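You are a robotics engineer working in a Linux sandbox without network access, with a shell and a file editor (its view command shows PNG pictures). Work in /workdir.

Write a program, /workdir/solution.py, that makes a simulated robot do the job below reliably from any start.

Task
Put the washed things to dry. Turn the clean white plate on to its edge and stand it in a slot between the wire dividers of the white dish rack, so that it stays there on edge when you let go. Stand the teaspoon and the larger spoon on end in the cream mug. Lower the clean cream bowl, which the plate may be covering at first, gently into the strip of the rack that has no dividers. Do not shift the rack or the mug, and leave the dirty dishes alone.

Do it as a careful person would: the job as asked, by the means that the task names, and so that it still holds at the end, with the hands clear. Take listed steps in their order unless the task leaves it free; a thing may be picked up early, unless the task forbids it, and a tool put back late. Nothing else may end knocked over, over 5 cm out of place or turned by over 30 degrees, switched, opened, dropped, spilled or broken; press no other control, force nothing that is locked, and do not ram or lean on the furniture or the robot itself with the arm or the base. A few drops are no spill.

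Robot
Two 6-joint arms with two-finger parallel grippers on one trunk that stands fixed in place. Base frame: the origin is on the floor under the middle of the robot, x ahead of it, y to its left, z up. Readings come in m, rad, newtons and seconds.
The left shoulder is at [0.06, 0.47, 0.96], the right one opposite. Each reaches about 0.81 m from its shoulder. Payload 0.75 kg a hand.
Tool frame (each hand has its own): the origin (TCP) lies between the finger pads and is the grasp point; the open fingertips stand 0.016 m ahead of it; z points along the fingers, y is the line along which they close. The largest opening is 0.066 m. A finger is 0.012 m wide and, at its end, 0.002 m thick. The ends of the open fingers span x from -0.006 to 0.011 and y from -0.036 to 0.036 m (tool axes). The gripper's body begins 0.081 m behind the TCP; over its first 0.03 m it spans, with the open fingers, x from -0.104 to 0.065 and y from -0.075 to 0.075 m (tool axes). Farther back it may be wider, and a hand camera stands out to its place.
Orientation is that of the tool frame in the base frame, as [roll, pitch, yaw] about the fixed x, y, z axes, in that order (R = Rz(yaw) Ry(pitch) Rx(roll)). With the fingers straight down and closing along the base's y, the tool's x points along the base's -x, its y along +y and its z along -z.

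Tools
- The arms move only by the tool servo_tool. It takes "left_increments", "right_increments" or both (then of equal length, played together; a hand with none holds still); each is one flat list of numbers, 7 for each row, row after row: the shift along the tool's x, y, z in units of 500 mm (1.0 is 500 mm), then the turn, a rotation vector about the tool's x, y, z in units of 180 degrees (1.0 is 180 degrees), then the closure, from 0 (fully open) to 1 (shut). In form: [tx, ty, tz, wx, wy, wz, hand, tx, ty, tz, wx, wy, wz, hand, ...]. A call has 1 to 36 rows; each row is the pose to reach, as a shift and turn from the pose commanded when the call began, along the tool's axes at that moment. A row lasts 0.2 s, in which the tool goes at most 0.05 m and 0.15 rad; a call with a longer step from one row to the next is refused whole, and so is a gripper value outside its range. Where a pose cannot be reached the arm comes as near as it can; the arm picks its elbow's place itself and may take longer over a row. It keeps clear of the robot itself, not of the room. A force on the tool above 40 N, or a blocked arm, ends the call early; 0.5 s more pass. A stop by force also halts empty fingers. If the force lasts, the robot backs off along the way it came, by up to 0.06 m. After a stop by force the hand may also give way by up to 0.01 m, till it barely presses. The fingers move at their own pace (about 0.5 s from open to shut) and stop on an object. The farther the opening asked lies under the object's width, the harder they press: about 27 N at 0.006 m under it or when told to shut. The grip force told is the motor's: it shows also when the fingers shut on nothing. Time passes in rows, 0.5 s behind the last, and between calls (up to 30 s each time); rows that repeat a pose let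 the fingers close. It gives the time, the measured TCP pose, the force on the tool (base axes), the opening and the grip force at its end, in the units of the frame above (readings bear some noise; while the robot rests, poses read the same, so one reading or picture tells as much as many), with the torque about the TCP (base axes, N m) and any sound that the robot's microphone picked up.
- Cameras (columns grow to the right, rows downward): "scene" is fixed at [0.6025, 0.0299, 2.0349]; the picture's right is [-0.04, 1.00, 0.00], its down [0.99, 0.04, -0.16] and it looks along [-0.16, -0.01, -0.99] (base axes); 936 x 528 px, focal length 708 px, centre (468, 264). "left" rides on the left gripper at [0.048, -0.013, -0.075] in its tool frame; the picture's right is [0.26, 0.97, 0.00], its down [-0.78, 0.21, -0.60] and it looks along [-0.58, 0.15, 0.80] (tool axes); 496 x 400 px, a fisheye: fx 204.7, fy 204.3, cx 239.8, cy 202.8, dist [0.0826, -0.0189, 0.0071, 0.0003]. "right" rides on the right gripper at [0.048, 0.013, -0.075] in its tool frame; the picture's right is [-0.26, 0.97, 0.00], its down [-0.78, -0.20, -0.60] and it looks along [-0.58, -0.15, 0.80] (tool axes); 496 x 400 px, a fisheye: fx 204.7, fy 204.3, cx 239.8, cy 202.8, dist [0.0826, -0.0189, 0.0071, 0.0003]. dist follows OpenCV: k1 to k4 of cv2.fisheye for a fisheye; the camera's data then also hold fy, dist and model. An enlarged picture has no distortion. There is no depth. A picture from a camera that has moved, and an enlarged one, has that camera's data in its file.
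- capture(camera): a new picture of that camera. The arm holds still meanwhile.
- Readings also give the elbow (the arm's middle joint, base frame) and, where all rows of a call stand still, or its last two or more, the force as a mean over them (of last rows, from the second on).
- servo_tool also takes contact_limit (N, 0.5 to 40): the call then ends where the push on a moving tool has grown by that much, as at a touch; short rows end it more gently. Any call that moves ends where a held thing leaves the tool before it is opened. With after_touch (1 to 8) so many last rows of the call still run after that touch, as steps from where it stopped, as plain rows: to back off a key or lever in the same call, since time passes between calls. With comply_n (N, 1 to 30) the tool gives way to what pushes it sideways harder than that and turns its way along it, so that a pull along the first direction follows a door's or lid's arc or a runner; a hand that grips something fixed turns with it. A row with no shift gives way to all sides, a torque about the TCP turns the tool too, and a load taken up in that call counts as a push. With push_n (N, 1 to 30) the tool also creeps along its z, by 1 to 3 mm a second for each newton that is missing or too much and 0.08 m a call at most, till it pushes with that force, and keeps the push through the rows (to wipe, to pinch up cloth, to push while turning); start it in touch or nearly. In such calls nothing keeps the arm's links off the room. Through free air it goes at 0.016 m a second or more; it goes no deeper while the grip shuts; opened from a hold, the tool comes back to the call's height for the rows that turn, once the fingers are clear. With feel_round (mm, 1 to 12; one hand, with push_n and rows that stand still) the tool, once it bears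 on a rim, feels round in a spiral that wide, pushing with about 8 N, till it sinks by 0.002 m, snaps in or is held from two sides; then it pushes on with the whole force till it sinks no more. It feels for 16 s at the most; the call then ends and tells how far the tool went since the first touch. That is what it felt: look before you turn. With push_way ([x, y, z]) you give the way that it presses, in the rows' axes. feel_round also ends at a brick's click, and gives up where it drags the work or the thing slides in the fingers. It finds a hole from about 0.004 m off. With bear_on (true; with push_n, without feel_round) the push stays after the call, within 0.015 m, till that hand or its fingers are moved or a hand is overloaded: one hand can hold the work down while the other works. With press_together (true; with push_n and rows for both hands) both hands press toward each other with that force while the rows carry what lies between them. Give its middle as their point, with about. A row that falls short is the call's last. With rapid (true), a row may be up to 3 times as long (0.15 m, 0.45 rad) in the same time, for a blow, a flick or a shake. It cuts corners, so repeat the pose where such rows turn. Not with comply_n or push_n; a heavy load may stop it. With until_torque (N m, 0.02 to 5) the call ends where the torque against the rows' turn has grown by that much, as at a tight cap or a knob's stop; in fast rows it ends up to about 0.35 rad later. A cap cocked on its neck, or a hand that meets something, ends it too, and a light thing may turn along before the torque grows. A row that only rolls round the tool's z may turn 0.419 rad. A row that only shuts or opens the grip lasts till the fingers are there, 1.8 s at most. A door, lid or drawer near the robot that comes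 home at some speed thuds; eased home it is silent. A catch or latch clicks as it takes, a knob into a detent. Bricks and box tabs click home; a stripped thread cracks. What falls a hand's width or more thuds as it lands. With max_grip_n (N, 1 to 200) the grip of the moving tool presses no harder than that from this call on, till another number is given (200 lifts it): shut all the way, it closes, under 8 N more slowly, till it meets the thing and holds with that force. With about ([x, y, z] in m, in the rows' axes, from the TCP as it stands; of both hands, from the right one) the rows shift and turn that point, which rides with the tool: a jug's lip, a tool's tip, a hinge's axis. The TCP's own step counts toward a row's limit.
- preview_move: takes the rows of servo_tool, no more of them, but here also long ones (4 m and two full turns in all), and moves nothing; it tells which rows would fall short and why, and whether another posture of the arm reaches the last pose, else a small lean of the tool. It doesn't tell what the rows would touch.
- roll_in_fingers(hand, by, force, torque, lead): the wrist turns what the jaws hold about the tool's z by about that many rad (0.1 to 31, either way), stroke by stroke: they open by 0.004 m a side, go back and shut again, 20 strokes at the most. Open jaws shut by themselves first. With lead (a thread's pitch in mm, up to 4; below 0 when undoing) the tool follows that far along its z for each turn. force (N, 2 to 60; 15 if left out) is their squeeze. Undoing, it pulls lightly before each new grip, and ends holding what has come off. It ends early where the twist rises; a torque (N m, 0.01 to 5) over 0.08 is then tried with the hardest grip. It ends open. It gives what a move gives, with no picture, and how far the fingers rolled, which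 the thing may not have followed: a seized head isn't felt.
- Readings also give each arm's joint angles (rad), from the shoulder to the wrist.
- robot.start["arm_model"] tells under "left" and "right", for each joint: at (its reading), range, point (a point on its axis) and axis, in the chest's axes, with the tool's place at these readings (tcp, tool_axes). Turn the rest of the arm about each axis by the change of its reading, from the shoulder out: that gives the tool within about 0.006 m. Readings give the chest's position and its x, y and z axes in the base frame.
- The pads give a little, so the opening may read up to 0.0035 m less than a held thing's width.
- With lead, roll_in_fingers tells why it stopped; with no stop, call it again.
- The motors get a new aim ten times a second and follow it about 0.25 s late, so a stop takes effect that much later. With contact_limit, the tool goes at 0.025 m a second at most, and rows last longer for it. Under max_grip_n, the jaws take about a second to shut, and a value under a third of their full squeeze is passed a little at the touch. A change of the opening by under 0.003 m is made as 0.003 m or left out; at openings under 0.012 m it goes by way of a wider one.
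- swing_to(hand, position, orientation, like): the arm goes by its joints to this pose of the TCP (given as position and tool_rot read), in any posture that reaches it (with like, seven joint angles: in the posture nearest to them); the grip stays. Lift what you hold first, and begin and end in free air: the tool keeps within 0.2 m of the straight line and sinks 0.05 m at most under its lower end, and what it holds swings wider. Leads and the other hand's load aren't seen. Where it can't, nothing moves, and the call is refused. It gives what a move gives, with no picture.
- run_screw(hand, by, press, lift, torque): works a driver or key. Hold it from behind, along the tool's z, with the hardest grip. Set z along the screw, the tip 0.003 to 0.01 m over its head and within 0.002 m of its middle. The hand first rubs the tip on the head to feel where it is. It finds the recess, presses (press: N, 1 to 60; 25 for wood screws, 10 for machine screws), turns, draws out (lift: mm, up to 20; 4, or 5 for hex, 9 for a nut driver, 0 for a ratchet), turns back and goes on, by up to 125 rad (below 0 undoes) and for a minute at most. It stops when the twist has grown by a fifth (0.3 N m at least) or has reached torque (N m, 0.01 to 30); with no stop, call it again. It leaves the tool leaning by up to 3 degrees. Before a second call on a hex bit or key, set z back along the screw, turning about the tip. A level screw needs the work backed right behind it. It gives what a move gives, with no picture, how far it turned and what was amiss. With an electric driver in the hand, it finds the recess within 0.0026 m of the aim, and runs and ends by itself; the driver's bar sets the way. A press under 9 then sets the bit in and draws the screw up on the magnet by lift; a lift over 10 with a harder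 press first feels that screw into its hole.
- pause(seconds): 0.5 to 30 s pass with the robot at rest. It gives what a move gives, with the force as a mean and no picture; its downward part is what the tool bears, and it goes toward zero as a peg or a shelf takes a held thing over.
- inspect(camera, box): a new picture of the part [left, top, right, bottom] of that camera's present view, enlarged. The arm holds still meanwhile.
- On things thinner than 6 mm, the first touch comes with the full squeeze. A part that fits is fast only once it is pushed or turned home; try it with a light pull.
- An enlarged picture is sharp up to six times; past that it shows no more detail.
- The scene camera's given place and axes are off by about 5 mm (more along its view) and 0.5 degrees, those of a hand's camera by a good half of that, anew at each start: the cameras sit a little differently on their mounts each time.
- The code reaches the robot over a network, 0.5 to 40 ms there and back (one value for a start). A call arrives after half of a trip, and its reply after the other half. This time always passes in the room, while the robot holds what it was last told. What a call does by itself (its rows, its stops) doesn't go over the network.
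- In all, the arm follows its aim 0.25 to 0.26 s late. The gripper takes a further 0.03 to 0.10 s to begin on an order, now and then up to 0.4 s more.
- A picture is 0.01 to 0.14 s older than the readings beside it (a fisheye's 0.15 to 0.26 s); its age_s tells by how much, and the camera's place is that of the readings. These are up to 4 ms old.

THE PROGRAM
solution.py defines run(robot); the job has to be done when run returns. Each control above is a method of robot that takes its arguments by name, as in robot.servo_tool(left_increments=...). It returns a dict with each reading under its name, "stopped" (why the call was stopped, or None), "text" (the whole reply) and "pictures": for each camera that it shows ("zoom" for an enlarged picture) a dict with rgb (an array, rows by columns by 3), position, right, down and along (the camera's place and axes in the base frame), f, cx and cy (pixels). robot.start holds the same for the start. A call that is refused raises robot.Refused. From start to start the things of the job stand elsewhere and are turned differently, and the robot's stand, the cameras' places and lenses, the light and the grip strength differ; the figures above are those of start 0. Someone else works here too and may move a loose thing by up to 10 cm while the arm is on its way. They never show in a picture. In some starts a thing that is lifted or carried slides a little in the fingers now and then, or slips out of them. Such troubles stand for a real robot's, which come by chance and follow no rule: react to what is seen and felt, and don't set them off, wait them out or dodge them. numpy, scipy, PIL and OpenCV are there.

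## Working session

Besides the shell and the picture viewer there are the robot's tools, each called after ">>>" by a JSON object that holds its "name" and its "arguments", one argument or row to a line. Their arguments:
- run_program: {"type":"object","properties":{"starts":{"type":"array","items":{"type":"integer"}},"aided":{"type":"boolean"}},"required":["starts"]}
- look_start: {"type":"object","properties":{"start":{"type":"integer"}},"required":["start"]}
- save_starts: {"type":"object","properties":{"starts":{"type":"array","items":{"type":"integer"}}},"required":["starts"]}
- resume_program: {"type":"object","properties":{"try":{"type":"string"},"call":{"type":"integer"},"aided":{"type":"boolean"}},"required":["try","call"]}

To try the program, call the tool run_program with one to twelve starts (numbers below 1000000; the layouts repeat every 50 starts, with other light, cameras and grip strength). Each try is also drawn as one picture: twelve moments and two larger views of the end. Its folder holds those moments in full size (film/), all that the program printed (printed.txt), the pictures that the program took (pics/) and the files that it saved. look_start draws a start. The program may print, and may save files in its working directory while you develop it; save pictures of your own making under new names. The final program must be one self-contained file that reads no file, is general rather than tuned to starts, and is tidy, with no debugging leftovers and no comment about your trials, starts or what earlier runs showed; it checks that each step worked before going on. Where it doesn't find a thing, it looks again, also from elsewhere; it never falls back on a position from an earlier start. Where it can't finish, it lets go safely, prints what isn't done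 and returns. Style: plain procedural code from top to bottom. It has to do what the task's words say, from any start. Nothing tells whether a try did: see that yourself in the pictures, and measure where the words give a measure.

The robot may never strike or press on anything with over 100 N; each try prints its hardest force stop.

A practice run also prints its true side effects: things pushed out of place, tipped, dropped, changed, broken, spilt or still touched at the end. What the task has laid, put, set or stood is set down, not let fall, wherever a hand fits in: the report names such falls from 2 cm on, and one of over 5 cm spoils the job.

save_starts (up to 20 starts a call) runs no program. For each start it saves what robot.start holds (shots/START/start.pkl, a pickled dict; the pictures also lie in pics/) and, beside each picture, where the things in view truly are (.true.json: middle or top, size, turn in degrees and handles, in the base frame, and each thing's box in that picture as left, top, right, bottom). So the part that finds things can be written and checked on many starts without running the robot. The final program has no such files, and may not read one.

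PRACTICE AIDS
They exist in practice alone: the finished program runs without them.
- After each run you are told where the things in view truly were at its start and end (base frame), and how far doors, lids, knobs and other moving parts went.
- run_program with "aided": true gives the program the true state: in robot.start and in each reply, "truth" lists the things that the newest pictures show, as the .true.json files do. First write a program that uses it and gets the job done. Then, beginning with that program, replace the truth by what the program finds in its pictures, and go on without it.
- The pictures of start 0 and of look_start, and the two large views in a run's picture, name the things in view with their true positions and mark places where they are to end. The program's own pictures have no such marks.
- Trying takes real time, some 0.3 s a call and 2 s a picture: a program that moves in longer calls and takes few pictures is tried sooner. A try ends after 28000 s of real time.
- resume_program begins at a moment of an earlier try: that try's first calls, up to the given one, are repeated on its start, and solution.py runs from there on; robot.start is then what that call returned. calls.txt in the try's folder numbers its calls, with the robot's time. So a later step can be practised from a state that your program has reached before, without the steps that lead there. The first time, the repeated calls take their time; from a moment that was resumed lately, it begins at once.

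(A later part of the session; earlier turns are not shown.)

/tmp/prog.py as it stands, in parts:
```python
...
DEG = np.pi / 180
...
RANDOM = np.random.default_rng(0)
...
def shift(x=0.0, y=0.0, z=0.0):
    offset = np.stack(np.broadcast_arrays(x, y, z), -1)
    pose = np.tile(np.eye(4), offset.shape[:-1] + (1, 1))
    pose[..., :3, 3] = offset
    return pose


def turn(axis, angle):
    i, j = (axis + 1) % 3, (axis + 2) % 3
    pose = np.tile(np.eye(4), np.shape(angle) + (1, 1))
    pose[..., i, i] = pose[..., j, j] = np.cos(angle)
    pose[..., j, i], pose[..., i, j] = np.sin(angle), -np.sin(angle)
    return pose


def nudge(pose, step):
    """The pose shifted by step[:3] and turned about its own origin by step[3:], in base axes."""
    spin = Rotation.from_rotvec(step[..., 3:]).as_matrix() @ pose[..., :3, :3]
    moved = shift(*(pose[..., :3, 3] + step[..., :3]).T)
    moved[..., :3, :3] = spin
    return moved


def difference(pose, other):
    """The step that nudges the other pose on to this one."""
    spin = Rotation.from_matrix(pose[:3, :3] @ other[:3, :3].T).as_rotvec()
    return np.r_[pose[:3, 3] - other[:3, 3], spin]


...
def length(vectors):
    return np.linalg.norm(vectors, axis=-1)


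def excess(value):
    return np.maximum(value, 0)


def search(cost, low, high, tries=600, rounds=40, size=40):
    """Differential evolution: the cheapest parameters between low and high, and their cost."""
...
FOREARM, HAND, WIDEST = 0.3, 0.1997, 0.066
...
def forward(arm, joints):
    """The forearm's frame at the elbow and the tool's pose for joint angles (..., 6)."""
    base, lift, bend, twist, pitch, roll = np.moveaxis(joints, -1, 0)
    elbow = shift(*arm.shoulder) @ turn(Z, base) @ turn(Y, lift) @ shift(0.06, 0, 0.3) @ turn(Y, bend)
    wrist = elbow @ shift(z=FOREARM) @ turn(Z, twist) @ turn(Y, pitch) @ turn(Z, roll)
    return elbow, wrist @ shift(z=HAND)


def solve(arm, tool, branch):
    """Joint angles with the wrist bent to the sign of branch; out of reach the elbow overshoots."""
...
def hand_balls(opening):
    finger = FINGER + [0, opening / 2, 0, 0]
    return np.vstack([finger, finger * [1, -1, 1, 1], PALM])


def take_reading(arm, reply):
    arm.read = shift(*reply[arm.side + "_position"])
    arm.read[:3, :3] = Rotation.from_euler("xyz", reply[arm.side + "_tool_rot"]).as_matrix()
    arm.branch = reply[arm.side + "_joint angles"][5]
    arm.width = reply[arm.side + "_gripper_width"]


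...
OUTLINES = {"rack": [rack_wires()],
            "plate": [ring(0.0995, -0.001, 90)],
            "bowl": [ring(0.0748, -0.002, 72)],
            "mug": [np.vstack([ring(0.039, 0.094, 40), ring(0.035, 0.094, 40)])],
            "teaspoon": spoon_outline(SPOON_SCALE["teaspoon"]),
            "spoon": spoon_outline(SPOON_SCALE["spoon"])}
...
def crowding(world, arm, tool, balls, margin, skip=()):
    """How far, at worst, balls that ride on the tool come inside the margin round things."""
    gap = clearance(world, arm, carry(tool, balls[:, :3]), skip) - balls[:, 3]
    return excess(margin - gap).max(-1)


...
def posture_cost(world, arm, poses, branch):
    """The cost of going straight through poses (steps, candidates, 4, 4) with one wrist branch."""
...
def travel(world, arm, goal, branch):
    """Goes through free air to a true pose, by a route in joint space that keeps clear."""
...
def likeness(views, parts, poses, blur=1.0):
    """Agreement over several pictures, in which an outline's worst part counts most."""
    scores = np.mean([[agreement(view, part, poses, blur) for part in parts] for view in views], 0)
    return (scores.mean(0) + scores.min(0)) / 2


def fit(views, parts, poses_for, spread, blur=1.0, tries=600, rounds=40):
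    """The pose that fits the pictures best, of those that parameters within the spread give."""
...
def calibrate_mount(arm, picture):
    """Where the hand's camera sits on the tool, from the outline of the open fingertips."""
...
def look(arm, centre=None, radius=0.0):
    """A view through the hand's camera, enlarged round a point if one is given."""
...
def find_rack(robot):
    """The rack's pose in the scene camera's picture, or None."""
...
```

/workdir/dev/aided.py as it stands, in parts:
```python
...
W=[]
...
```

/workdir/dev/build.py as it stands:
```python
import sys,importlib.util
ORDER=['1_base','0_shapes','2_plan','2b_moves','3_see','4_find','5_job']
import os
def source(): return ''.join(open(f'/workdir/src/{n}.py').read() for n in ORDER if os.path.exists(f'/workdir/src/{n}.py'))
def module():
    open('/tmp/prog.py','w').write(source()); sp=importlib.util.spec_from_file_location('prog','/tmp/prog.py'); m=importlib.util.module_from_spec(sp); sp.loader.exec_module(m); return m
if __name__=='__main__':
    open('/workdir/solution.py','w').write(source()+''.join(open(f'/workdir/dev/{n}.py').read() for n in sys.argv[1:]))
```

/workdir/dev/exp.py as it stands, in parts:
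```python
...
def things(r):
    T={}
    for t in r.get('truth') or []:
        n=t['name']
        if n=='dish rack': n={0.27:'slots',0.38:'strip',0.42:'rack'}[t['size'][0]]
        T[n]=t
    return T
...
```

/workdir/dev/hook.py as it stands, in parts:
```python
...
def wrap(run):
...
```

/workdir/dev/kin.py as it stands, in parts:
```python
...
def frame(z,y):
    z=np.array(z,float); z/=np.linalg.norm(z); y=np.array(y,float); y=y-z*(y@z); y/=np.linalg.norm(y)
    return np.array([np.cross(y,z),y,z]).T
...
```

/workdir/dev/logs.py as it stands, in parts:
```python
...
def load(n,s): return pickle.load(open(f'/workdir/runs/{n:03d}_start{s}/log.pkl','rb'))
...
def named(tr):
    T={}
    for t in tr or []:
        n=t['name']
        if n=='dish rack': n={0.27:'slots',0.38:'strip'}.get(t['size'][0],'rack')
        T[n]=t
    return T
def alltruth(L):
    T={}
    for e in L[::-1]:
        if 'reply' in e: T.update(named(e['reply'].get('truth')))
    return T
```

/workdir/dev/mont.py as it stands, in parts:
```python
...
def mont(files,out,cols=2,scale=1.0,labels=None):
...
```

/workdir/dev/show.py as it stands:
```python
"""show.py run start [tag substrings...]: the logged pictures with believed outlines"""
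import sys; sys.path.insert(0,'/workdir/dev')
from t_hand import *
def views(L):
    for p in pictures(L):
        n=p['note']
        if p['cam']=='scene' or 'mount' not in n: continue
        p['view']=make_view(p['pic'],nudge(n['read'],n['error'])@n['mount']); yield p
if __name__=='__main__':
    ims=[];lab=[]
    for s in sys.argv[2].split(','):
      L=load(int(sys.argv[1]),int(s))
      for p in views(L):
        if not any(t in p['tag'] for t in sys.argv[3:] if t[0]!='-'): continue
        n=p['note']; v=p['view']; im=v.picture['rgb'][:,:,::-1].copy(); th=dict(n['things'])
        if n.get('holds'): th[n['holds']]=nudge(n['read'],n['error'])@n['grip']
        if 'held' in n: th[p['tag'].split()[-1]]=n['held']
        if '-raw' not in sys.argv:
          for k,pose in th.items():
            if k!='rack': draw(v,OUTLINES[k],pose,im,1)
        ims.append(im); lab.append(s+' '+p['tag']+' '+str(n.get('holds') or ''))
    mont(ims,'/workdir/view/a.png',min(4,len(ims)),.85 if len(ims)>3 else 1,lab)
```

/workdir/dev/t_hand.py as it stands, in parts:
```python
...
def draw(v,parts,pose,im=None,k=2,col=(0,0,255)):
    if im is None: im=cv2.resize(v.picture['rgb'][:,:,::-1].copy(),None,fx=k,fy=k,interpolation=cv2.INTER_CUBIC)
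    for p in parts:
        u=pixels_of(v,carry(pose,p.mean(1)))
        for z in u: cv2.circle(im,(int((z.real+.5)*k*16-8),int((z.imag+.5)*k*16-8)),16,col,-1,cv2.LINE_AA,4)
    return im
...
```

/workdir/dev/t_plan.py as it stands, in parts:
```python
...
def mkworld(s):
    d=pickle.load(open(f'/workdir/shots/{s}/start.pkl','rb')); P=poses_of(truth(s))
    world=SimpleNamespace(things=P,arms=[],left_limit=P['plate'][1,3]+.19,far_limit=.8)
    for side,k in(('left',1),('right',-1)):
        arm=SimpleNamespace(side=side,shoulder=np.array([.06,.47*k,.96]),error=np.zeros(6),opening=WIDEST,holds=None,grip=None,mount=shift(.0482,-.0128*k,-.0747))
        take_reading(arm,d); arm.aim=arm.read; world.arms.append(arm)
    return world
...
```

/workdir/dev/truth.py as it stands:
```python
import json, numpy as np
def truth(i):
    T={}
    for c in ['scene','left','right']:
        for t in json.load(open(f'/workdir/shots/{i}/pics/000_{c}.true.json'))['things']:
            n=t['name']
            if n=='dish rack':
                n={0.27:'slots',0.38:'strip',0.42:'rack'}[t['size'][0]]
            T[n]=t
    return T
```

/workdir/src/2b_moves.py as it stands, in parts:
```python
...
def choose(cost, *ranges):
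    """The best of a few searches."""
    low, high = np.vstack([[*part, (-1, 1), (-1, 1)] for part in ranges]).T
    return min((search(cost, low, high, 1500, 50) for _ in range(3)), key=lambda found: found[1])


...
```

View /workdir/view/a.png

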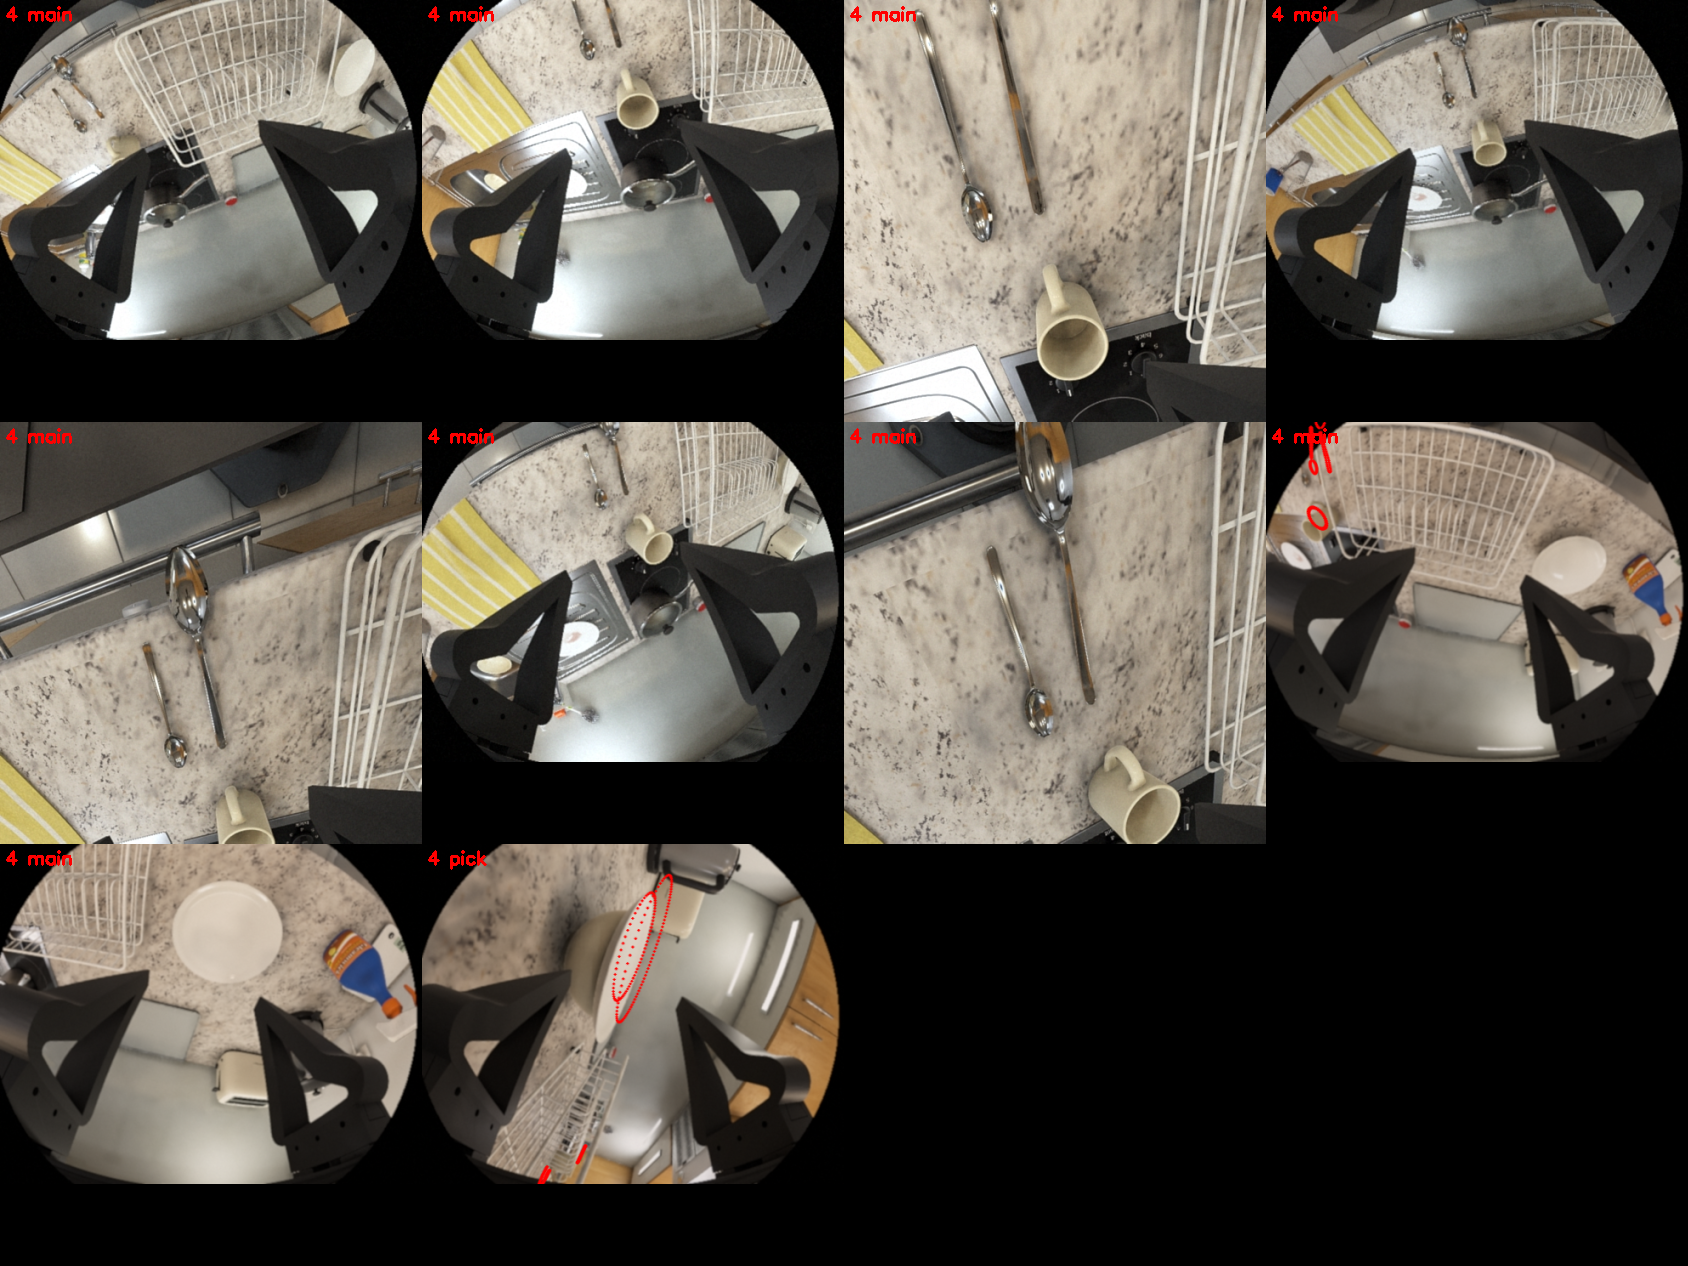

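```bash
cd /workdir; cat > /tmp/v.py <<'E'
import sys; sys.path.insert(0,'/workdir/dev')
from show import *
L=load(13,4); V=list(views(L)); ims=[]
for p in V[-3:]:
    v=p['view']; n=p['note']; th=V[-1]['note']['things']; hand=nudge(n['read'],V[-1]['note']['error']); v.pose=hand@n['mount']
    for names in(['plate'],['rack'],['plate','rack']):
        def cost(x):
            M=hand@np.linalg.inv(nudge(hand,x.T)); return .03*((x.T/sp)**2).mean(-1)-np.mean([likeness([v],OUTLINES[k],M@th[k],1.2) for k in names],0)
        sp=np.array([.015]*3+[.12]*3); x,val=search(cost,-sp,sp,12000,120)
        e=difference(nudge(hand,x),n['read']); print(names,round(val,2),(e[:3]*1000).round(),(e[3:]/DEG).round(1),'tool',(n['read'][:3,:3].T@e[3:]/DEG).round(1))
    v.pose=nudge(hand,x)@n['mount']; im=draw(v,OUTLINES['plate'],th['plate']); ims.append(draw(v,OUTLINES['rack'],th['rack'],im))
mont(ims[1:],'/workdir/view/a.png',2,.8)
E
python3 /tmp/v.py
```

```text
['plate'] -0.59 [22. 12. -1.] [ 3.1  2.3 -1.5] tool [-2.6  2.5  2.1]
['rack'] -0.76 [ 8. -1. -3.] [ 3.3  1.8 -2.8] tool [-2.4  2.1  3.4]
['plate', 'rack'] -0.56 [11. -9.  4.] [ 4.6  2.6 -2.8] tool [-3.7  2.8  3.8]
['plate'] -0.68 [11.  4. -0.] [ 2.2  2.6 -2. ] tool [-1.7  2.6  2.4]
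['rack'] -0.51 [-5. -6.  8.] [ 2.2  1.9 -2.7] tool [-1.6  2.   3.1]
['plate', 'rack'] -0.44 [16. -2. -1.] [ 3.5  3.7 -2.6] tool [-3.   3.7  3.2]
['plate'] -0.72 [16. 14.  7.] [4.3 0.3 3.5] tool [-1.   4.6  3. ]
['rack'] -0.42 [14.  3.  3.] [ 4.3 -0.4  1.5] tool [-1.5  2.5  3.5]
['plate', 'rack'] -0.43 [19. -3.  5.] [ 5.4 -0.2  1.4] tool [-1.6  2.7  4.6]
```

View /workdir/view/a.png

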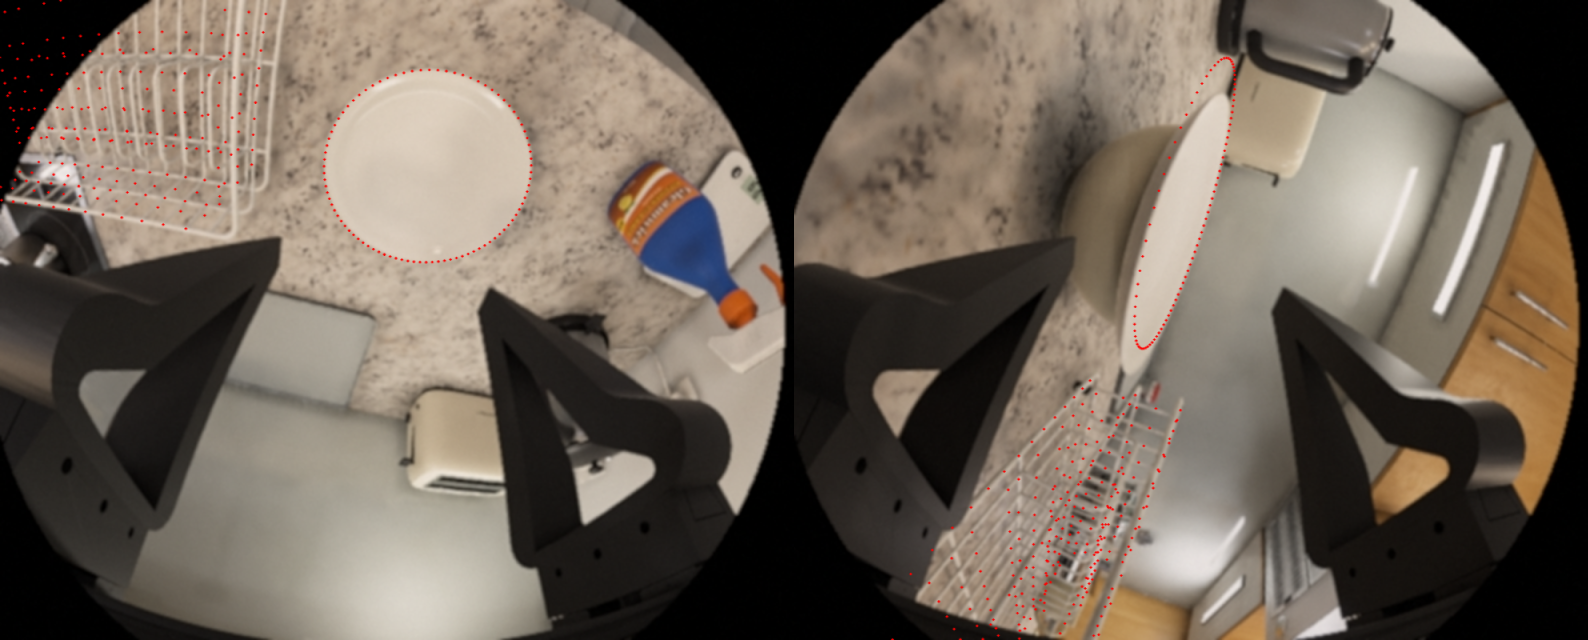

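```bash
cd /workdir; cat > dev/errexp.py <<'E'

def main(robot):
    world=SimpleNamespace(things={},arms=[],left_limit=.58,far_limit=.75); W.append(world)
    for side,s in(('left',1),('right',-1)):
        arm=SimpleNamespace(robot=robot,side=side,shoulder=np.array([.06,.47*s,.96]),error=np.zeros(6),opening=WIDEST,holds=None,grip=None)
        take_reading(arm,robot.start); arm.aim=arm.read; arm.mount=calibrate_mount(arm,robot.start['pictures'][side]); world.arms.append(arm)
    rack=world.things['rack']=find_rack(robot); x,y=rack[:2,3]
    T=logs.alltruth(hook.LOG); tr=shift(*T['strip']['top'][:2],.9)@turn(Z,(T['strip']['yaw']+90)*DEG)@shift(.083); world.things['rack']=tr
    for arm,s in zip(world.arms,(1,-1)):
        home=arm.read; done=[]
        for k in range(18):
            n=4000; az=RANDOM.uniform(-np.pi,np.pi,n); el=RANDOM.uniform(0,1.2,n); roll=RANDOM.uniform(-np.pi,np.pi,n); br=RANDOM.choice([-1,1],n); d=RANDOM.uniform(.32,.48,n)
            tool=shift(x,y,.95)@turn(Z,az)@turn(Y,np.pi-el)@turn(Z,roll)@turn(Y,.15)@shift(-.048,0,.075-d)
            c=posture_cost(world,arm,[tool],br)+crowding(world,arm,tool,hand_balls(WIDEST),.06)+excess(1.13-tool[:,2,3])
            ok=np.where(c<.004)[0]; J=solve(arm,tool[ok],br[ok])
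            i=ok[np.argmax(np.min([length(J-j) for j in done],0))] if done else ok[0]
            done.append(solve(arm,tool[i],br[i]))
            try: travel(world,arm,tool[i],br[i])
            except Trouble as e: print(e); continue
            look(arm); hook.LOG[-2]['joints']=hook.LOG[-3]['reply'][arm.side+'_joint angles']
        travel(world,arm,home,1)
run=hook.wrap(main)
E
python3 dev/build.py aided errexp
```

```text
(no output)
```

>>> {"name": "run_program", "arguments": {
  "starts": [4,14,22],
  "aided": true
}}

```text
start 4: the program ran to its end; ended at 570 s after 188 calls; force stops 0; side effects: none; picture: runs/014_start4/film.png
truly, at the start (base frame, m): side plate middle [0.46, 0.43, 0.972], turned -90.0 degrees; dish rack top [0.448, 0.09, 0.924], turned -90.0 degrees; teaspoon middle [0.339, -0.353, 0.907], turned -4.0 degrees; drying mug top [0.509, -0.291, 0.907], turned -175.0 degrees; spoon middle [0.309, -0.295, 0.909], turned -180.0 degrees; cereal bowl middle [0.46, 0.43, 0.934], turned -90.0 degrees; dish rack top [0.317, 0.05, 0.924], turned -90.0 degrees; dish rack middle [0.4, 0.05, 0.963], turned -90.0 degrees; mug middle [0.491, -0.293, 0.947], turned -175.0 degrees; dish cloth middle [0.39, -0.697, 0.904], its own corners [[0.253, -0.58, 0.903], [0.267, -0.831, 0.904], [0.526, -0.817, 0.905], [0.509, -0.561, 0.903]], 100% lying open; front ring knob middle [0.613, -0.309, 0.913], turned to 0.0 degrees (shut 0.0, open 270.0)
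truly, at the end (base frame, m): side plate middle [0.46, 0.43, 0.972], turned -90.0 degrees; dish rack top [0.448, 0.09, 0.924], turned -90.0 degrees; teaspoon middle [0.339, -0.353, 0.907], turned -4.0 degrees; drying mug top [0.509, -0.291, 0.907], turned -175.0 degrees; spoon middle [0.309, -0.295, 0.909], turned -180.0 degrees; cereal bowl middle [0.46, 0.43, 0.934], turned -90.0 degrees; dish rack top [0.317, 0.05, 0.924], turned -90.0 degrees; dish rack middle [0.4, 0.05, 0.963], turned -90.0 degrees; mug middle [0.491, -0.293, 0.947], turned -175.0 degrees; dish cloth middle [0.39, -0.697, 0.904], its own corners [[0.253, -0.58, 0.903], [0.267, -0.831, 0.904], [0.526, -0.817, 0.905], [0.509, -0.561, 0.903]], 100% lying open; front ring knob middle [0.613, -0.309, 0.913], turned to 0.0 degrees (shut 0.0, open 270.0)
truly, parts that move: front ring knob turns from 0 (shut) to 270 (open) degrees: 0 at the start, 0 to 0 on the way, 0 at the end; dishwasher program dial turns from 0 (shut) to 240 (open) degrees: 0 at the start, 0 to 0 on the way, 0 at the end; back ring knob turns from 0 (shut) to 270 (open) degrees: 0 at the start, 0 to 0 on the way, 0 at the end; top drawer slides from 0 (shut) to 475 (open) mm: 0 at the start, 0 to 0 on the way, 0 at the end; spray bottle trigger turns from 0 (shut) to 20 (open) degrees: -0 at the start, -0 to -0 on the way, -0 at the end; dishwasher power button slides from 0 (shut) to 2 (open) mm: -0 at the start, -0 to -0 on the way, -0 at the end; cooker hood light button slides from 0 (shut) to 2 (open) mm: -0 at the start, -0 to -0 on the way, -0 at the end

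start 14: the program ran to its end; ended at 548 s after 183 calls; force stops 0; side effects: none; picture: runs/014_start14/film.png
truly, at the start (base frame, m): side plate middle [0.46, 0.43, 0.972], turned -90.0 degrees; dish rack top [0.458, 0.12, 0.924], turned -93.0 degrees; teaspoon middle [0.37, -0.27, 0.907], turned -180.0 degrees; drying mug top [0.501, -0.28, 0.907], turned -90.0 degrees; spoon middle [0.309, -0.295, 0.909], turned -180.0 degrees; dish rack top [0.325, 0.088, 0.924], turned -93.0 degrees; dish rack middle [0.408, 0.083, 0.963], turned -93.0 degrees; mug middle [0.501, -0.298, 0.947], turned -90.0 degrees; dish cloth middle [0.39, -0.697, 0.904], its own corners [[0.253, -0.58, 0.903], [0.267, -0.831, 0.904], [0.526, -0.817, 0.905], [0.509, -0.561, 0.903]], 100% lying open; front ring knob middle [0.613, -0.309, 0.913], turned to 0.0 degrees (shut 0.0, open 270.0)
truly, at the end (base frame, m): side plate middle [0.46, 0.43, 0.972], turned -90.0 degrees; dish rack top [0.458, 0.12, 0.924], turned -93.0 degrees; teaspoon middle [0.37, -0.27, 0.907], turned -180.0 degrees; drying mug top [0.501, -0.28, 0.907], turned -90.0 degrees; spoon middle [0.309, -0.295, 0.909], turned -180.0 degrees; dish rack top [0.325, 0.088, 0.924], turned -93.0 degrees; dish rack middle [0.408, 0.083, 0.963], turned -93.0 degrees; mug middle [0.501, -0.298, 0.947], turned -90.0 degrees; dish cloth middle [0.39, -0.697, 0.904], its own corners [[0.253, -0.58, 0.903], [0.267, -0.831, 0.904], [0.526, -0.817, 0.905], [0.509, -0.561, 0.903]], 100% lying open; front ring knob middle [0.613, -0.309, 0.913], turned to 0.0 degrees (shut 0.0, open 270.0)
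truly, parts that move: front ring knob turns from 0 (shut) to 270 (open) degrees: 0 at the start, 0 to 0 on the way, 0 at the end; dishwasher program dial turns from 0 (shut) to 240 (open) degrees: 0 at the start, 0 to 0 on the way, 0 at the end; dishwasher power button slides from 0 (shut) to 2 (open) mm: -0 at the start, -0 to -0 on the way, -0 at the end; spray bottle trigger turns from 0 (shut) to 20 (open) degrees: -0 at the start, -0 to -0 on the way, -0 at the end; top drawer slides from 0 (shut) to 475 (open) mm: 0 at the start, 0 to 0 on the way, 0 at the end; kitchen scale tare button slides from 0 (shut) to 2 (open) mm: -0 at the start, -0 to -0 on the way, -0 at the end; back ring knob turns from 0 (shut) to 270 (open) degrees: 0 at the start, 0 to 0 on the way, 0 at the end

start 22: the program ran to its end; ended at 474 s after 164 calls; force stops 0; side effects: none; picture: runs/014_start22/film.png
truly, at the start (base frame, m): side plate middle [0.46, 0.43, 0.972], turned -90.0 degrees; dish rack top [0.448, 0.09, 0.924], turned -90.0 degrees; teaspoon middle [0.344, -0.192, 0.907], turned 178.0 degrees; drying mug top [0.5, -0.372, 0.907], turned 114.0 degrees; spoon middle [0.309, -0.295, 0.909], turned -180.0 degrees; dish rack top [0.317, 0.05, 0.924], turned -90.0 degrees; mug middle [0.493, -0.356, 0.947], turned 114.0 degrees; dish rack middle [0.4, 0.05, 0.963], turned -90.0 degrees; dish cloth middle [0.39, -0.697, 0.904], its own corners [[0.253, -0.58, 0.903], [0.267, -0.831, 0.904], [0.526, -0.817, 0.905], [0.509, -0.561, 0.903]], 100% lying open; front ring knob middle [0.613, -0.309, 0.913], turned to 0.0 degrees (shut 0.0, open 270.0)
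truly, at the end (base frame, m): side plate middle [0.46, 0.43, 0.972], turned -90.0 degrees; dish rack top [0.459, 0.063, 0.924], turned -97.0 degrees; teaspoon middle [0.344, -0.192, 0.907], turned 178.0 degrees; drying mug top [0.5, -0.372, 0.907], turned 114.0 degrees; spoon middle [0.309, -0.295, 0.909], turned -180.0 degrees; cereal bowl middle [0.46, 0.43, 0.934], turned -90.0 degrees; dish rack top [0.324, 0.039, 0.924], turned -97.0 degrees; mug middle [0.493, -0.356, 0.947], turned 114.0 degrees; dish cloth middle [0.39, -0.697, 0.904], its own corners [[0.253, -0.58, 0.903], [0.267, -0.831, 0.904], [0.526, -0.817, 0.905], [0.509, -0.561, 0.903]], 100% lying open; dish rack middle [0.407, 0.029, 0.963], turned -97.0 degrees; front ring knob middle [0.613, -0.309, 0.913], turned to 0.0 degrees (shut 0.0, open 270.0)
truly, parts that move: front ring knob turns from 0 (shut) to 270 (open) degrees: 0 at the start, 0 to 0 on the way, 0 at the end; dishwasher program dial turns from 0 (shut) to 240 (open) degrees: 0 at the start, 0 to 0 on the way, 0 at the end; top drawer slides from 0 (shut) to 475 (open) mm: 0 at the start, 0 to 0 on the way, 0 at the end; dishwasher power button slides from 0 (shut) to 2 (open) mm: -0 at the start, -0 to -0 on the way, -0 at the end; spray bottle trigger turns from 0 (shut) to 20 (open) degrees: -0 at the start, -0 to -0 on the way, -0 at the end; back ring knob turns from 0 (shut) to 270 (open) degrees: 0 at the start, 0 to 0 on the way, 0 at the end; cooker hood light button slides from 0 (shut) to 2 (open) mm: -0 at the start, -0 to -0 on the way, -0 at the end; dishwasher start button slides from 0 (shut) to 2 (open) mm: -0 at the start, -0 to -0 on the way, -0 at the end
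```

```bash
cd /workdir; cat runs/014_start*/out.txt; cat > /tmp/v.py <<'E'
import sys; sys.path.insert(0,'/workdir/dev')
from show import *
L=load(14,22); last=None
for i,e in enumerate(L):
    if 'reply' not in e: continue
    T=named(e['reply'].get('truth'))
    if 'strip' in T:
        c=(T['strip']['top'],T['strip']['yaw'])
        if c!=last: print(i,e['name'],e['kw'].get('camera'),e['reply'].get('time'),c); last=c; j=i
for e in L[j-12:j+1]:
    if 'reply' in e: r=e['reply']; print(e['name'],list(e['kw']),r.get('time'),r.get('left_position'),r.get('right_position'),r.get('left_wrist_force'),r.get('right_wrist_force'),r.get('stopped'))
print([e['reply']['text'][-200:] for e in L if 'reply' in e and ('sound' in e['reply'].get('text','') or 'heard' in e['reply'].get('text',''))][:3])
E
python3 /tmp/v.py
```

```text
cpu 6 calls 220
the right arm fell short of its goal
the right arm fell short of its goal
the right arm fell short of its goal
the right arm fell short of its goal
the right arm fell short of its goal
the right arm fell short of its goal
the right arm stopped in row 10 (right hand): the arm was blocked (hand on something outside); the commanded pose is now the measured one
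cpu 5 calls 194
cpu 5 calls 225
0 start None 0.0 ([0.317, 0.05, 0.924], -90.0)
141 servo_tool None 344.2 ([0.307, 0.046, 0.924], -91.0)
143 servo_tool None 348.1 ([0.324, 0.039, 0.924], -97.0)
servo_tool ['right_increments'] 315.4 [0.2701, 0.2282, 1.2134] [0.327, -0.0403, 1.3436] [-1.0, 0.5, -0.3] [-4.1, -12.3, -5.7] None
servo_tool ['right_increments'] 319.6 [0.2701, 0.2282, 1.2134] [0.298, -0.0571, 1.4199] [-0.5, -0.1, -0.2] [-1.7, -16.4, -8.9] None
servo_tool ['right_increments'] 323.7 [0.2702, 0.2282, 1.2134] [0.2825, -0.016, 1.349] [0.1, -0.2, -1.0] [0.2, -23.4, -13.0] None
servo_tool ['right_increments'] 326.8 [0.2702, 0.2282, 1.2133] [0.2311, 0.0513, 1.2472] [-0.7, 0.4, -1.1] [2.3, -7.8, -1.9] None
servo_tool ['right_increments'] 330.2 [0.2702, 0.2281, 1.2133] [0.259, 0.0664, 1.1647] [0.1, 0.6, -0.1] [-0.1, 24.9, 7.4] None
servo_tool ['right_increments'] 331.1 [0.2702, 0.2281, 1.2133] [0.259, 0.0652, 1.1593] [0.0, 0.3, -0.5] [0.3, 24.8, 6.9] None
servo_tool ['right_increments'] 332.1 [0.2702, 0.2281, 1.2133] [0.2591, 0.0629, 1.1572] [-1.1, -0.3, -0.8] [2.2, 23.5, 6.5] None
servo_tool ['right_increments'] 332.8 [0.2702, 0.2281, 1.2133] [0.2584, 0.0628, 1.1562] [-0.2, 0.5, -0.7] [2.6, 23.3, 6.3] None
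servo_tool ['right_increments'] 337.0 [0.2702, 0.2281, 1.2132] [0.3355, 0.0458, 1.1554] [-0.8, 0.4, -0.4] [3.4, 20.4, 1.4] None
servo_tool ['right_increments'] 341.1 [0.2702, 0.2281, 1.2132] [0.3574, 0.0303, 1.1087] [0.1, 0.4, -1.2] [5.1, 15.7, -3.0] None
servo_tool ['right_increments'] 344.2 [0.2702, 0.2281, 1.2132] [0.3602, -0.0108, 1.0475] [-0.2, 0.3, -0.5] [11.2, 14.9, -2.9] None
servo_tool ['right_increments'] 345.6 [0.2702, 0.2281, 1.2132] [0.3543, -0.0131, 1.0487] [-0.6, -0.6, 0.6] [4.3, 3.5, 5.9] None
servo_tool ['right_increments'] 348.1 [0.2702, 0.2281, 1.2132] [0.3511, -0.0265, 1.0641] [-0.8, 0.5, -0.3] [-0.8, -0.6, -2.8] stopped in row 10 (right hand): the arm was blocked (hand on something outside); the commanded pose is now the measured one
[]
```

```bash
cd /workdir; cat > dev/t_err.py <<'E'
import sys; sys.path.insert(0,'/workdir/dev')
from show import *
s=int(sys.argv[1]); L=load(14,s); out=[]
for p in views(L):
    n=p['note']; v=p['view']; T=p['truth']
    if 'strip' not in T: continue
    rack=shift(*T['strip']['top'][:2],.9)@turn(Z,(T['strip']['yaw']+90)*DEG)@shift(.083); hand=n['read']
    R=[fit([v],OUTLINES['rack'],lambda x:hand@np.linalg.inv(nudge(hand,x.T))@rack,[.025]*3+[.12]*3,1.5,12000,100) for _ in range(2)]
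    seen,sc=max(R,key=lambda r:r[1]); e=difference(rack@np.linalg.inv(seen)@hand,hand)
    out.append(dict(s=s,side=p['cam'],read=hand,joints=np.array(n['joints']),e=e,score=sc,mount=n['mount']))
pickle.dump(out,open(f'/workdir/dev/err{s}.pkl','wb'))
E
(python3 dev/t_err.py 4 & python3 dev/t_err.py 14; wait; python3 dev/t_err.py 22); python3 - <<'E'
import pickle,numpy as np
np.set_printoptions(suppress=True,linewidth=200)
for d in pickle.load(open('/workdir/dev/err4.pkl','rb'))[:18]:
    R=d['read'][:3,:3]; print(d['side'][0],'%.2f'%d['score'],d['joints'][[0,1,3,4,5,6]].round(1),(d['e'][:3]*1000).round(),np.degrees(d['e'][3:]).round(1),'tool',(R.T@d['e'][:3]*1000).round(),np.degrees(R.T@d['e'][3:]).round(1))
E
```

```text
l 0.58 [ 0.9 -0.6  1.7 -0.1  1.2  0.4] [ 5.  1. -2.] [ 4.6  0.7 -2. ] tool [-1.  4.  3.] [-1.3  3.7  3.2]
l 0.69 [ 1.1 -0.3  1.3  2.9 -1.5 -2.7] [11. -9.  5.] [ 0.2 -2.7 -2.8] tool [-14.  -1.   5.] [ 0.5 -2.   3.4]
l 0.69 [ 0.5  0.2  1.  -2.7 -1.6 -2.7] [14. -3.  4.] [-1.5 -3.6 -1.6] tool [-14.  -3.  -1.] [ 1.4 -2.3  3.2]
l 0.68 [ 0.4  0.3  0.8 -2.6 -1.7  2.7] [12. -4.  5.] [-1.  -4.1 -1.3] tool [-11.   7.  -2.] [-1.8 -2.1  3.4]
l 0.69 [ 1.5  0.4  0.9  2.4 -1.7  2.5] [ 9. -6. -3.] [ 0.1 -1.6 -4. ] tool [-3.  7.  9.] [-2.2 -1.8  3.2]
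l 0.65 [ 0.2  0.3  1.   0.8  1.9 -2.9] [ 5.  4. -3.] [ 0.   0.3 -4.3] tool [ 4. -5. -2.] [ 0.5 -3.1  2.9]
l 0.65 [ 1.8  0.5  0.9 -1.   2.   2.8] [ 3. 12.  0.] [ 3.7  0.8 -0. ] tool [-11.   1.   5.] [-0.8 -2.   3.2]
l 0.54 [-0.2 -0.6  2.  -2.2 -1.6  0.1] [16.  4.  5.] [ 1.  -4.2  0.4] tool [17.  3. -2.] [0.1 2.9 3.3]
l 0.58 [ 2.2 -0.5  2.1 -1.   1.7 -2.8] [9. 6. 3.] [ 4.4 -2.2  0.8] tool [-7. -8.  4.] [ 1.  -3.   3.9]
l 0.69 [-0.1 -0.2  1.7  0.9  1.7  2.8] [1. 1. 1.] [ 0.1 -0.8 -4. ] tool [ 1. -0. -2.] [-0.7 -2.7  3. ]
l 0.67 [ 1.7 -0.4  1.8  2.3 -1.5 -0. ] [ 7. -4.  0.] [ 0.1 -1.  -4.1] tool [ 3. -5.  6.] [0.2 3.  3.1]
l 0.64 [ 1.9  0.5  0.9 -1.   1.9 -0.7] [ 8. 17. -5.] [ 3.8 -0.2 -0.1] tool [ 13. -11.   9.] [1.3 1.7 3.2]
l 0.59 [0.  0.6 0.6 1.  2.  1. ] [-4.  5.  5.] [ 0.3 -1.7 -3.9] tool [ 4.  4. -6.] [-2.2  0.7  3.6]
l 0.60 [ 0.4 -0.8  2.2  0.6  1.  -1.7] [ 2.  1. -7.] [ 2.4 -0.2 -3.2] tool [ 6. -3.  4.] [ 2.8 -0.4  2.9]
l 0.67 [ 0.5  0.3  0.8  0.5  1.8 -1. ] [ 0.  5. -2.] [ 2.  -0.2 -3.7] tool [ 5. -1. -1.] [2.1 1.8 3.1]
l 0.57 [ 0.6 -0.9  2.2 -2.8 -0.9  2.9] [15.  0. 10.] [ 0.7 -3.6 -0.7] tool [-15.  10.   2.] [-0.8 -1.8  3.2]
l 0.76 [ 1.4  0.4  0.6 -0.6  2.  -2.6] [ 5. 13. -4.] [ 2.9  0.9 -1.4] tool [ -5. -12.   6.] [ 1.2 -1.5  2.8]
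l 0.68 [ 1.1 -0.4  1.8 -0.3  1.1  2.5] [ 5.  8. -8.] [ 3.6  0.2 -1.9] tool [-11.  -0.   6.] [-1.5 -2.   3.3]
```

```bash
cd /workdir; cat > /tmp/v.py <<'E'
import sys; sys.path.insert(0,'/workdir/dev')
from show import *
L=load(14,22); d=L[0]['reply']; print(d['left_position'],d['left_elbow'],d['right_position'])
arm=SimpleNamespace(side='right',shoulder=np.array([.06,-.47,.96])); take_reading(arm,d); aim=arm.read; k=0
for i,e in enumerate(L[:141]):
    if e['name']=='servo_tool' and 'right_increments' in e['kw']:
        r=np.reshape(e['kw']['right_increments'],(-1,7))[-1]; D=shift(*r[:3]*.5); D[:3,:3]=Rotation.from_rotvec(r[3:6]*np.pi).as_matrix(); aim=aim@D
        take_reading(arm,e['reply']); df=difference(aim,arm.read); J=np.array(e['reply']['right_joint angles'])[[0,1,3,4,5,6]]
        if length(df[:3])>.02 and k<5: k+=1; print(i,e['reply']['time'],aim[:3,3],(df[:3]*1000).round(),(df[3:]/DEG).round(),J.round(2),solve(arm,aim,arm.branch).round(2),e['reply']['text'][:260].replace('\n',' '))
P=[]
for s in range(40):
    d=pickle.load(open(f'shots/{s}/start.pkl','rb')); P.append(np.r_[d['left_position'],d['right_position'],d['left_tool_rot'][1],d['left_joint angles'][5],d['right_joint angles'][5]])
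print(np.min(P,0),np.max(P,0))
E
python3 /tmp/v.py
cat > dev/t_err2.py <<'E'
import sys; sys.path.insert(0,'/workdir/dev')
from show import *
from scipy.optimize import least_squares
for s in(4,14,22):
  for side,k in(('left',1),('right',-1)):
    D=[d for d in pickle.load(open(f'/workdir/dev/err{s}.pkl','rb')) if d['side']==side and d['score']>.5]
    arm=SimpleNamespace(shoulder=np.array([.06,.47*k,.96])); Rd=np.array([d['read'] for d in D]); J=solve(arm,Rd,np.array([d['joints'][5] for d in D])); E=np.array([d['e'] for d in D])
    def res(x):
        x=np.r_[x,np.zeros(12)]; P=forward(arm,J+x[:6])[1]@shift(*x[6:9]); P=shift(*x[9:12])@P
        r=np.array([difference(p,q) for p,q in zip(P,Rd)])-E
        return r*np.r_[[1000]*3,[4/DEG]*3]
    for n in(6,9,12):
        o=least_squares(lambda x:res(x).ravel(),np.zeros(n),loss='soft_l1',f_scale=3); r=res(o.x); x=o.x
        print(s,side[0],len(D),'dq',(x[:6]/DEG).round(1),(x[6:]*1000).round(),'rms mm',(r[:,:3]**2).mean(0).round()**.5,'deg',((r[:,3:]**2).mean(0)**.5/4).round(1))
E
python3 dev/t_err2.py
```

```text
[0.271, 0.2287, 1.2125] [0.103, 0.4211, 1.2589] [0.3007, -0.4702, 1.1584]
121 286.4 [0.1769 0.0405 1.4189] [-56.  12.  42.] [ -7. -62.   5.] [ 1.24 -0.06  1.4   1.75 -0.    1.6 ] [ 1.18  0.01  1.18 -1.76 -0.45 -2.16] time: 286.4 left_position: [0.2698, 0.2283, 1.214] left_tool_rot: [3.138, -0.003, -3.136] left_wrist_force: [-0.3, 1.5, -0.8] left_wrist_torque: [-0.01, 0.01, 0.0] left_gripper_width: 0.0659 left_finger_force: 0.0 left_joint angles: [0.855, 0.014, 0.0, 1.014, 
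123 294.9 [ 0.2736 -0.0559  1.2801] [129.  -9.  55.] [ -7. -62.   5.] [ 1.   -0.01  1.33  0.93  1.45 -0.11] [ 1.07  0.23  0.6   0.06  1.68 -0.53] time: 294.9 left_position: [0.27, 0.2284, 1.2137] left_tool_rot: [3.138, -0.003, -3.138] left_wrist_force: [-0.6, 0.4, -0.6] left_wrist_torque: [0.02, -0.04, 0.04] left_gripper_width: 0.0659 left_finger_force: 0.1 left_joint angles: [0.855, 0.016, 0.0, 1.014, 
124 296.0 [ 0.2841 -0.0706  1.2776] [138.  -9.  64.] [ -7. -62.   5.] [ 0.98 -0.01  1.33  0.89  1.52 -0.18] [ 1.06  0.24  0.57 -0.01  1.75 -0.6 ] time: 296.0 left_position: [0.27, 0.2284, 1.2137] left_tool_rot: [3.138, -0.003, -3.138] left_wrist_force: [-1.6, 0.7, -0.9] left_wrist_torque: [0.04, 0.01, 0.03] left_gripper_width: 0.0659 left_finger_force: 0.1 left_joint angles: [0.855, 0.016, 0.0, 1.014, 0
125 300.2 [ 0.4736 -0.1138  1.3893] [147.   2. 304.] [ -6. -63.   6.] [ 0.97 -0.04  1.63 -0.11  1.05 -0.68] [ 0.89  0.2   0.76 -0.7   0.88 -1.15] time: 300.2 left_position: [0.27, 0.2283, 1.2137] left_tool_rot: [3.136, -0.004, -3.138] left_wrist_force: [-0.9, 0.4, 0.1] left_wrist_torque: [0.02, 0.01, 0.07] left_gripper_width: 0.0659 left_finger_force: 0.1 left_joint angles: [0.855, 0.016, 0.0, 1.014, 0.
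126 304.3 [ 0.48   -0.105   1.4663] [ 79.  16. 351.] [ -7. -63.   6.] [ 0.94 -0.13  1.94 -1.09  0.39 -1.13] [ 0.72  0.16  0.95 -1.38  0.03 -1.69] time: 304.3 left_position: [0.2701, 0.2283, 1.2136] left_tool_rot: [3.136, -0.005, -3.138] left_wrist_force: [-0.2, 0.8, -1.0] left_wrist_torque: [-0.02, -0.02, 0.04] left_gripper_width: 0.0659 left_finger_force: 0.0 left_joint angles: [0.855, 0.016, 0.0, 1.01
[ 0.2625  0.1906  1.1578  0.3001 -0.4707  1.1577 -0.009   1.897   1.899 ] [ 0.3095  0.4707  1.2129  0.301  -0.4696  1.1588 -0.003   2.19    1.901 ]
4 l 18 dq [ 0.6  0.7 -0.7  0.   2.5  3.7] [] rms mm [3.873  4.1231 3.    ] deg [0.5 0.5 0.4]
4 l 18 dq [ 0.7  0.5 -0.7  0.   2.5  3.7] [-0. -1.  3.] rms mm [3.4641 3.1623 3.    ] deg [0.5 0.7 0.4]
4 l 18 dq [-0.1  0.5 -0.4  0.   2.5  3.1] [ 0. -1.  4.  5.  5.  4.] rms mm [2.     2.     2.8284] deg [0.5 0.4 0.2]
4 r 18 dq [-0.2 -0.   0.   0.9 -0.7  0.8] [] rms mm [1.     1.7321 2.6458] deg [0.3 0.3 0.2]
4 r 18 dq [-0.2  0.1 -0.   0.9 -0.6  0.8] [ 0.  0. -2.] rms mm [1.     1.4142 2.6458] deg [0.3 0.3 0.2]
4 r 18 dq [-0.2 -0.1  0.2  0.9 -0.7  0.7] [ 0.  0. -3.  1.  2. -0.] rms mm [1.     1.     2.4495] deg [0.3 0.3 0.2]
14 l 18 dq [ 1.2 -0.   0.2 -2.6  0.9  0.3] [] rms mm [2.     4.     1.7321] deg [0.5 0.3 0.3]
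14 l 18 dq [ 1.3  0.   0.2 -2.6  0.9  0.3] [-0.  0. -1.] rms mm [1.7321 4.     1.7321] deg [0.5 0.3 0.3]
14 l 18 dq [ 0.8  0.4 -0.3 -2.6  0.9 -0.1] [-0. -0.  4. -1.  7.  3.] rms mm [1.7321 2.4495 1.7321] deg [0.4 0.3 0.2]
14 r 18 dq [-0.2  0.2  0.5  1.1 -0.9  2.7] [] rms mm [1.7321 2.     2.4495] deg [0.5 0.5 0.3]
14 r 18 dq [-0.2  0.6  0.3  1.1 -0.9  2.7] [ 1. -1. -3.] rms mm [1.     1.7321 2.2361] deg [0.4 0.5 0.3]
14 r 18 dq [-0.3  0.1  0.9  1.2 -0.9  2.6] [ 0. -0. -7.  2.  5. -1.] rms mm [1.     1.     1.7321] deg [0.4 0.5 0.3]
22 l 18 dq [ 1.1  0.4 -0.4 -1.   2.6  0.4] [] rms mm [5.831  4.7958 3.6056] deg [0.7 0.6 0.5]
22 l 18 dq [ 1.1  0.2 -0.5 -0.9  2.7  0.4] [-0. -2.  5.] rms mm [4.6904 3.6056 4.    ] deg [0.6 0.8 0.5]
22 l 18 dq [ 0.  -0.1  0.1 -0.9  2.7 -0.5] [-0. -1.  2. 10.  3.  1.] rms mm [2.2361 2.2361 3.4641] deg [0.5 0.5 0.2]
22 r 11 dq [-0.1  0.7 -0.4  0.   0.6 -0.9] [] rms mm [1.4142 2.2361 2.2361] deg [0.5 0.3 0.2]
22 r 11 dq [-0.1  0.8 -0.5 -0.   0.6 -0.9] [ 1. -0. -1.] rms mm [1.7321 1.7321 2.    ] deg [0.4 0.3 0.2]
22 r 11 dq [-0.3  0.4  0.2  0.1  0.6 -1. ] [ 0. -1. -5.  3.  6. -1.] rms mm [1.4142 1.4142 1.4142] deg [0.3 0.3 0.2]
```

```bash
cd /workdir
cat > /tmp/v.py <<'E'
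import sys; sys.path.insert(0,'/workdir/dev')
from show import *
L=load(14,22)
for i in (121,123):
    r=L[i]['reply']; print(i,list(r.keys())[14:],r['stopped']); t=r['text']; print(t[t.index('chest'):][:900])
E
python3 /tmp/v.py; sed -e 's/-1, 1), (-1, 1)\] for part/-1, 1), (1, 1)] for part/' -i src/2b_moves.py
(python3 dev/t_plan.py "range(0,20)" plate teaspoon spoon bowl > /tmp/p1.txt & python3 dev/t_plan.py "range(20,40)" plate teaspoon spoon bowl > /tmp/p2.txt; wait); cat /tmp/p1.txt /tmp/p2.txt | awk '($3>0.009 && $2 ~ /tea|spo/) || $3>0.03' | cut -c1-120
```

```text
121 ['right_wrist_torque', 'right_gripper_width', 'right_finger_force', 'right_joint angles', 'right_elbow', 'right hand out of reach, approached as far as the arm can', "right joints allow a turn about the tool's z of", 'chest position', 'chest axes', 'truth', 'pictures'] None
chest position: [-0.0, -0.0001, 0.9599]
chest axes: [[1.0, 0.0, 0.0], [0.0, 1.0, 0.0], [0.0, 0.0, 1.0]]
123 ['right_wrist_torque', 'right_gripper_width', 'right_finger_force', 'right_joint angles', 'right_elbow', "right joints allow a turn about the tool's z of", 'chest position', 'chest axes', 'truth', 'pictures'] None
chest position: [-0.0, -0.0001, 0.9599]
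chest axes: [[1.0, 0.0, 0.0], [0.0, 1.0, 0.0], [0.0, 0.0, 1.0]]
1 tea 0.013 G -0.045 -23 -15 -12 -1 +1 gap 6 post 0.001 | R 0.47   40   28 -1 +1 gap 20 post 0.001 z [ 0.8   0.56 -0.21]
9 tea 0.030 G -0.042  -5 -17  10 -1 +1 gap 2 post 0.001 | R 0.48  -14    4 +1 +1 gap 16 post 0.001 z [ 0.96 -0.22 -0.19]
17 tea 0.012 G -0.045 -23 -15 -12 -1 +1 gap 6 post 0.001 | R 0.47   36   26 -1 +1 gap 20 post 0.001 z [ 0.82  0.54 -0.2 
21 tea 0.012 G -0.045 -12  -6  -2 +1 +1 gap 14 post 0.000 | R 0.30   47   12 +1 +1 gap 19 post 0.001 z [ 0.66  0.72 -0.2
22 tea 0.012 G -0.045 -30  -2   3 +1 +1 gap 15 post 0.000 | R 0.28   81   35 +1 +1 gap 20 post 0.001 z [ 0.23  0.94 -0.2
25 tea 0.014 G -0.045 -19  -7  -0 +1 +1 gap 3 post 0.000 | R 0.31    4   19 -1 +1 gap 18 post 0.001 z [ 0.98  0.08 -0.18
30 tea 0.021 G -0.040 -25 -10 -34 -1 +1 gap 12 post 0.001 | R 0.37   46   26 +1 +1 gap 20 post 0.001 z [ 0.68  0.71 -0.2
39 tea 0.021 G -0.042 -12 -12 -14 -1 +1 gap 7 post 0.001 | R 0.40   70   13 +1 +1 gap 20 post 0.001 z [ 0.34  0.92 -0.19
```

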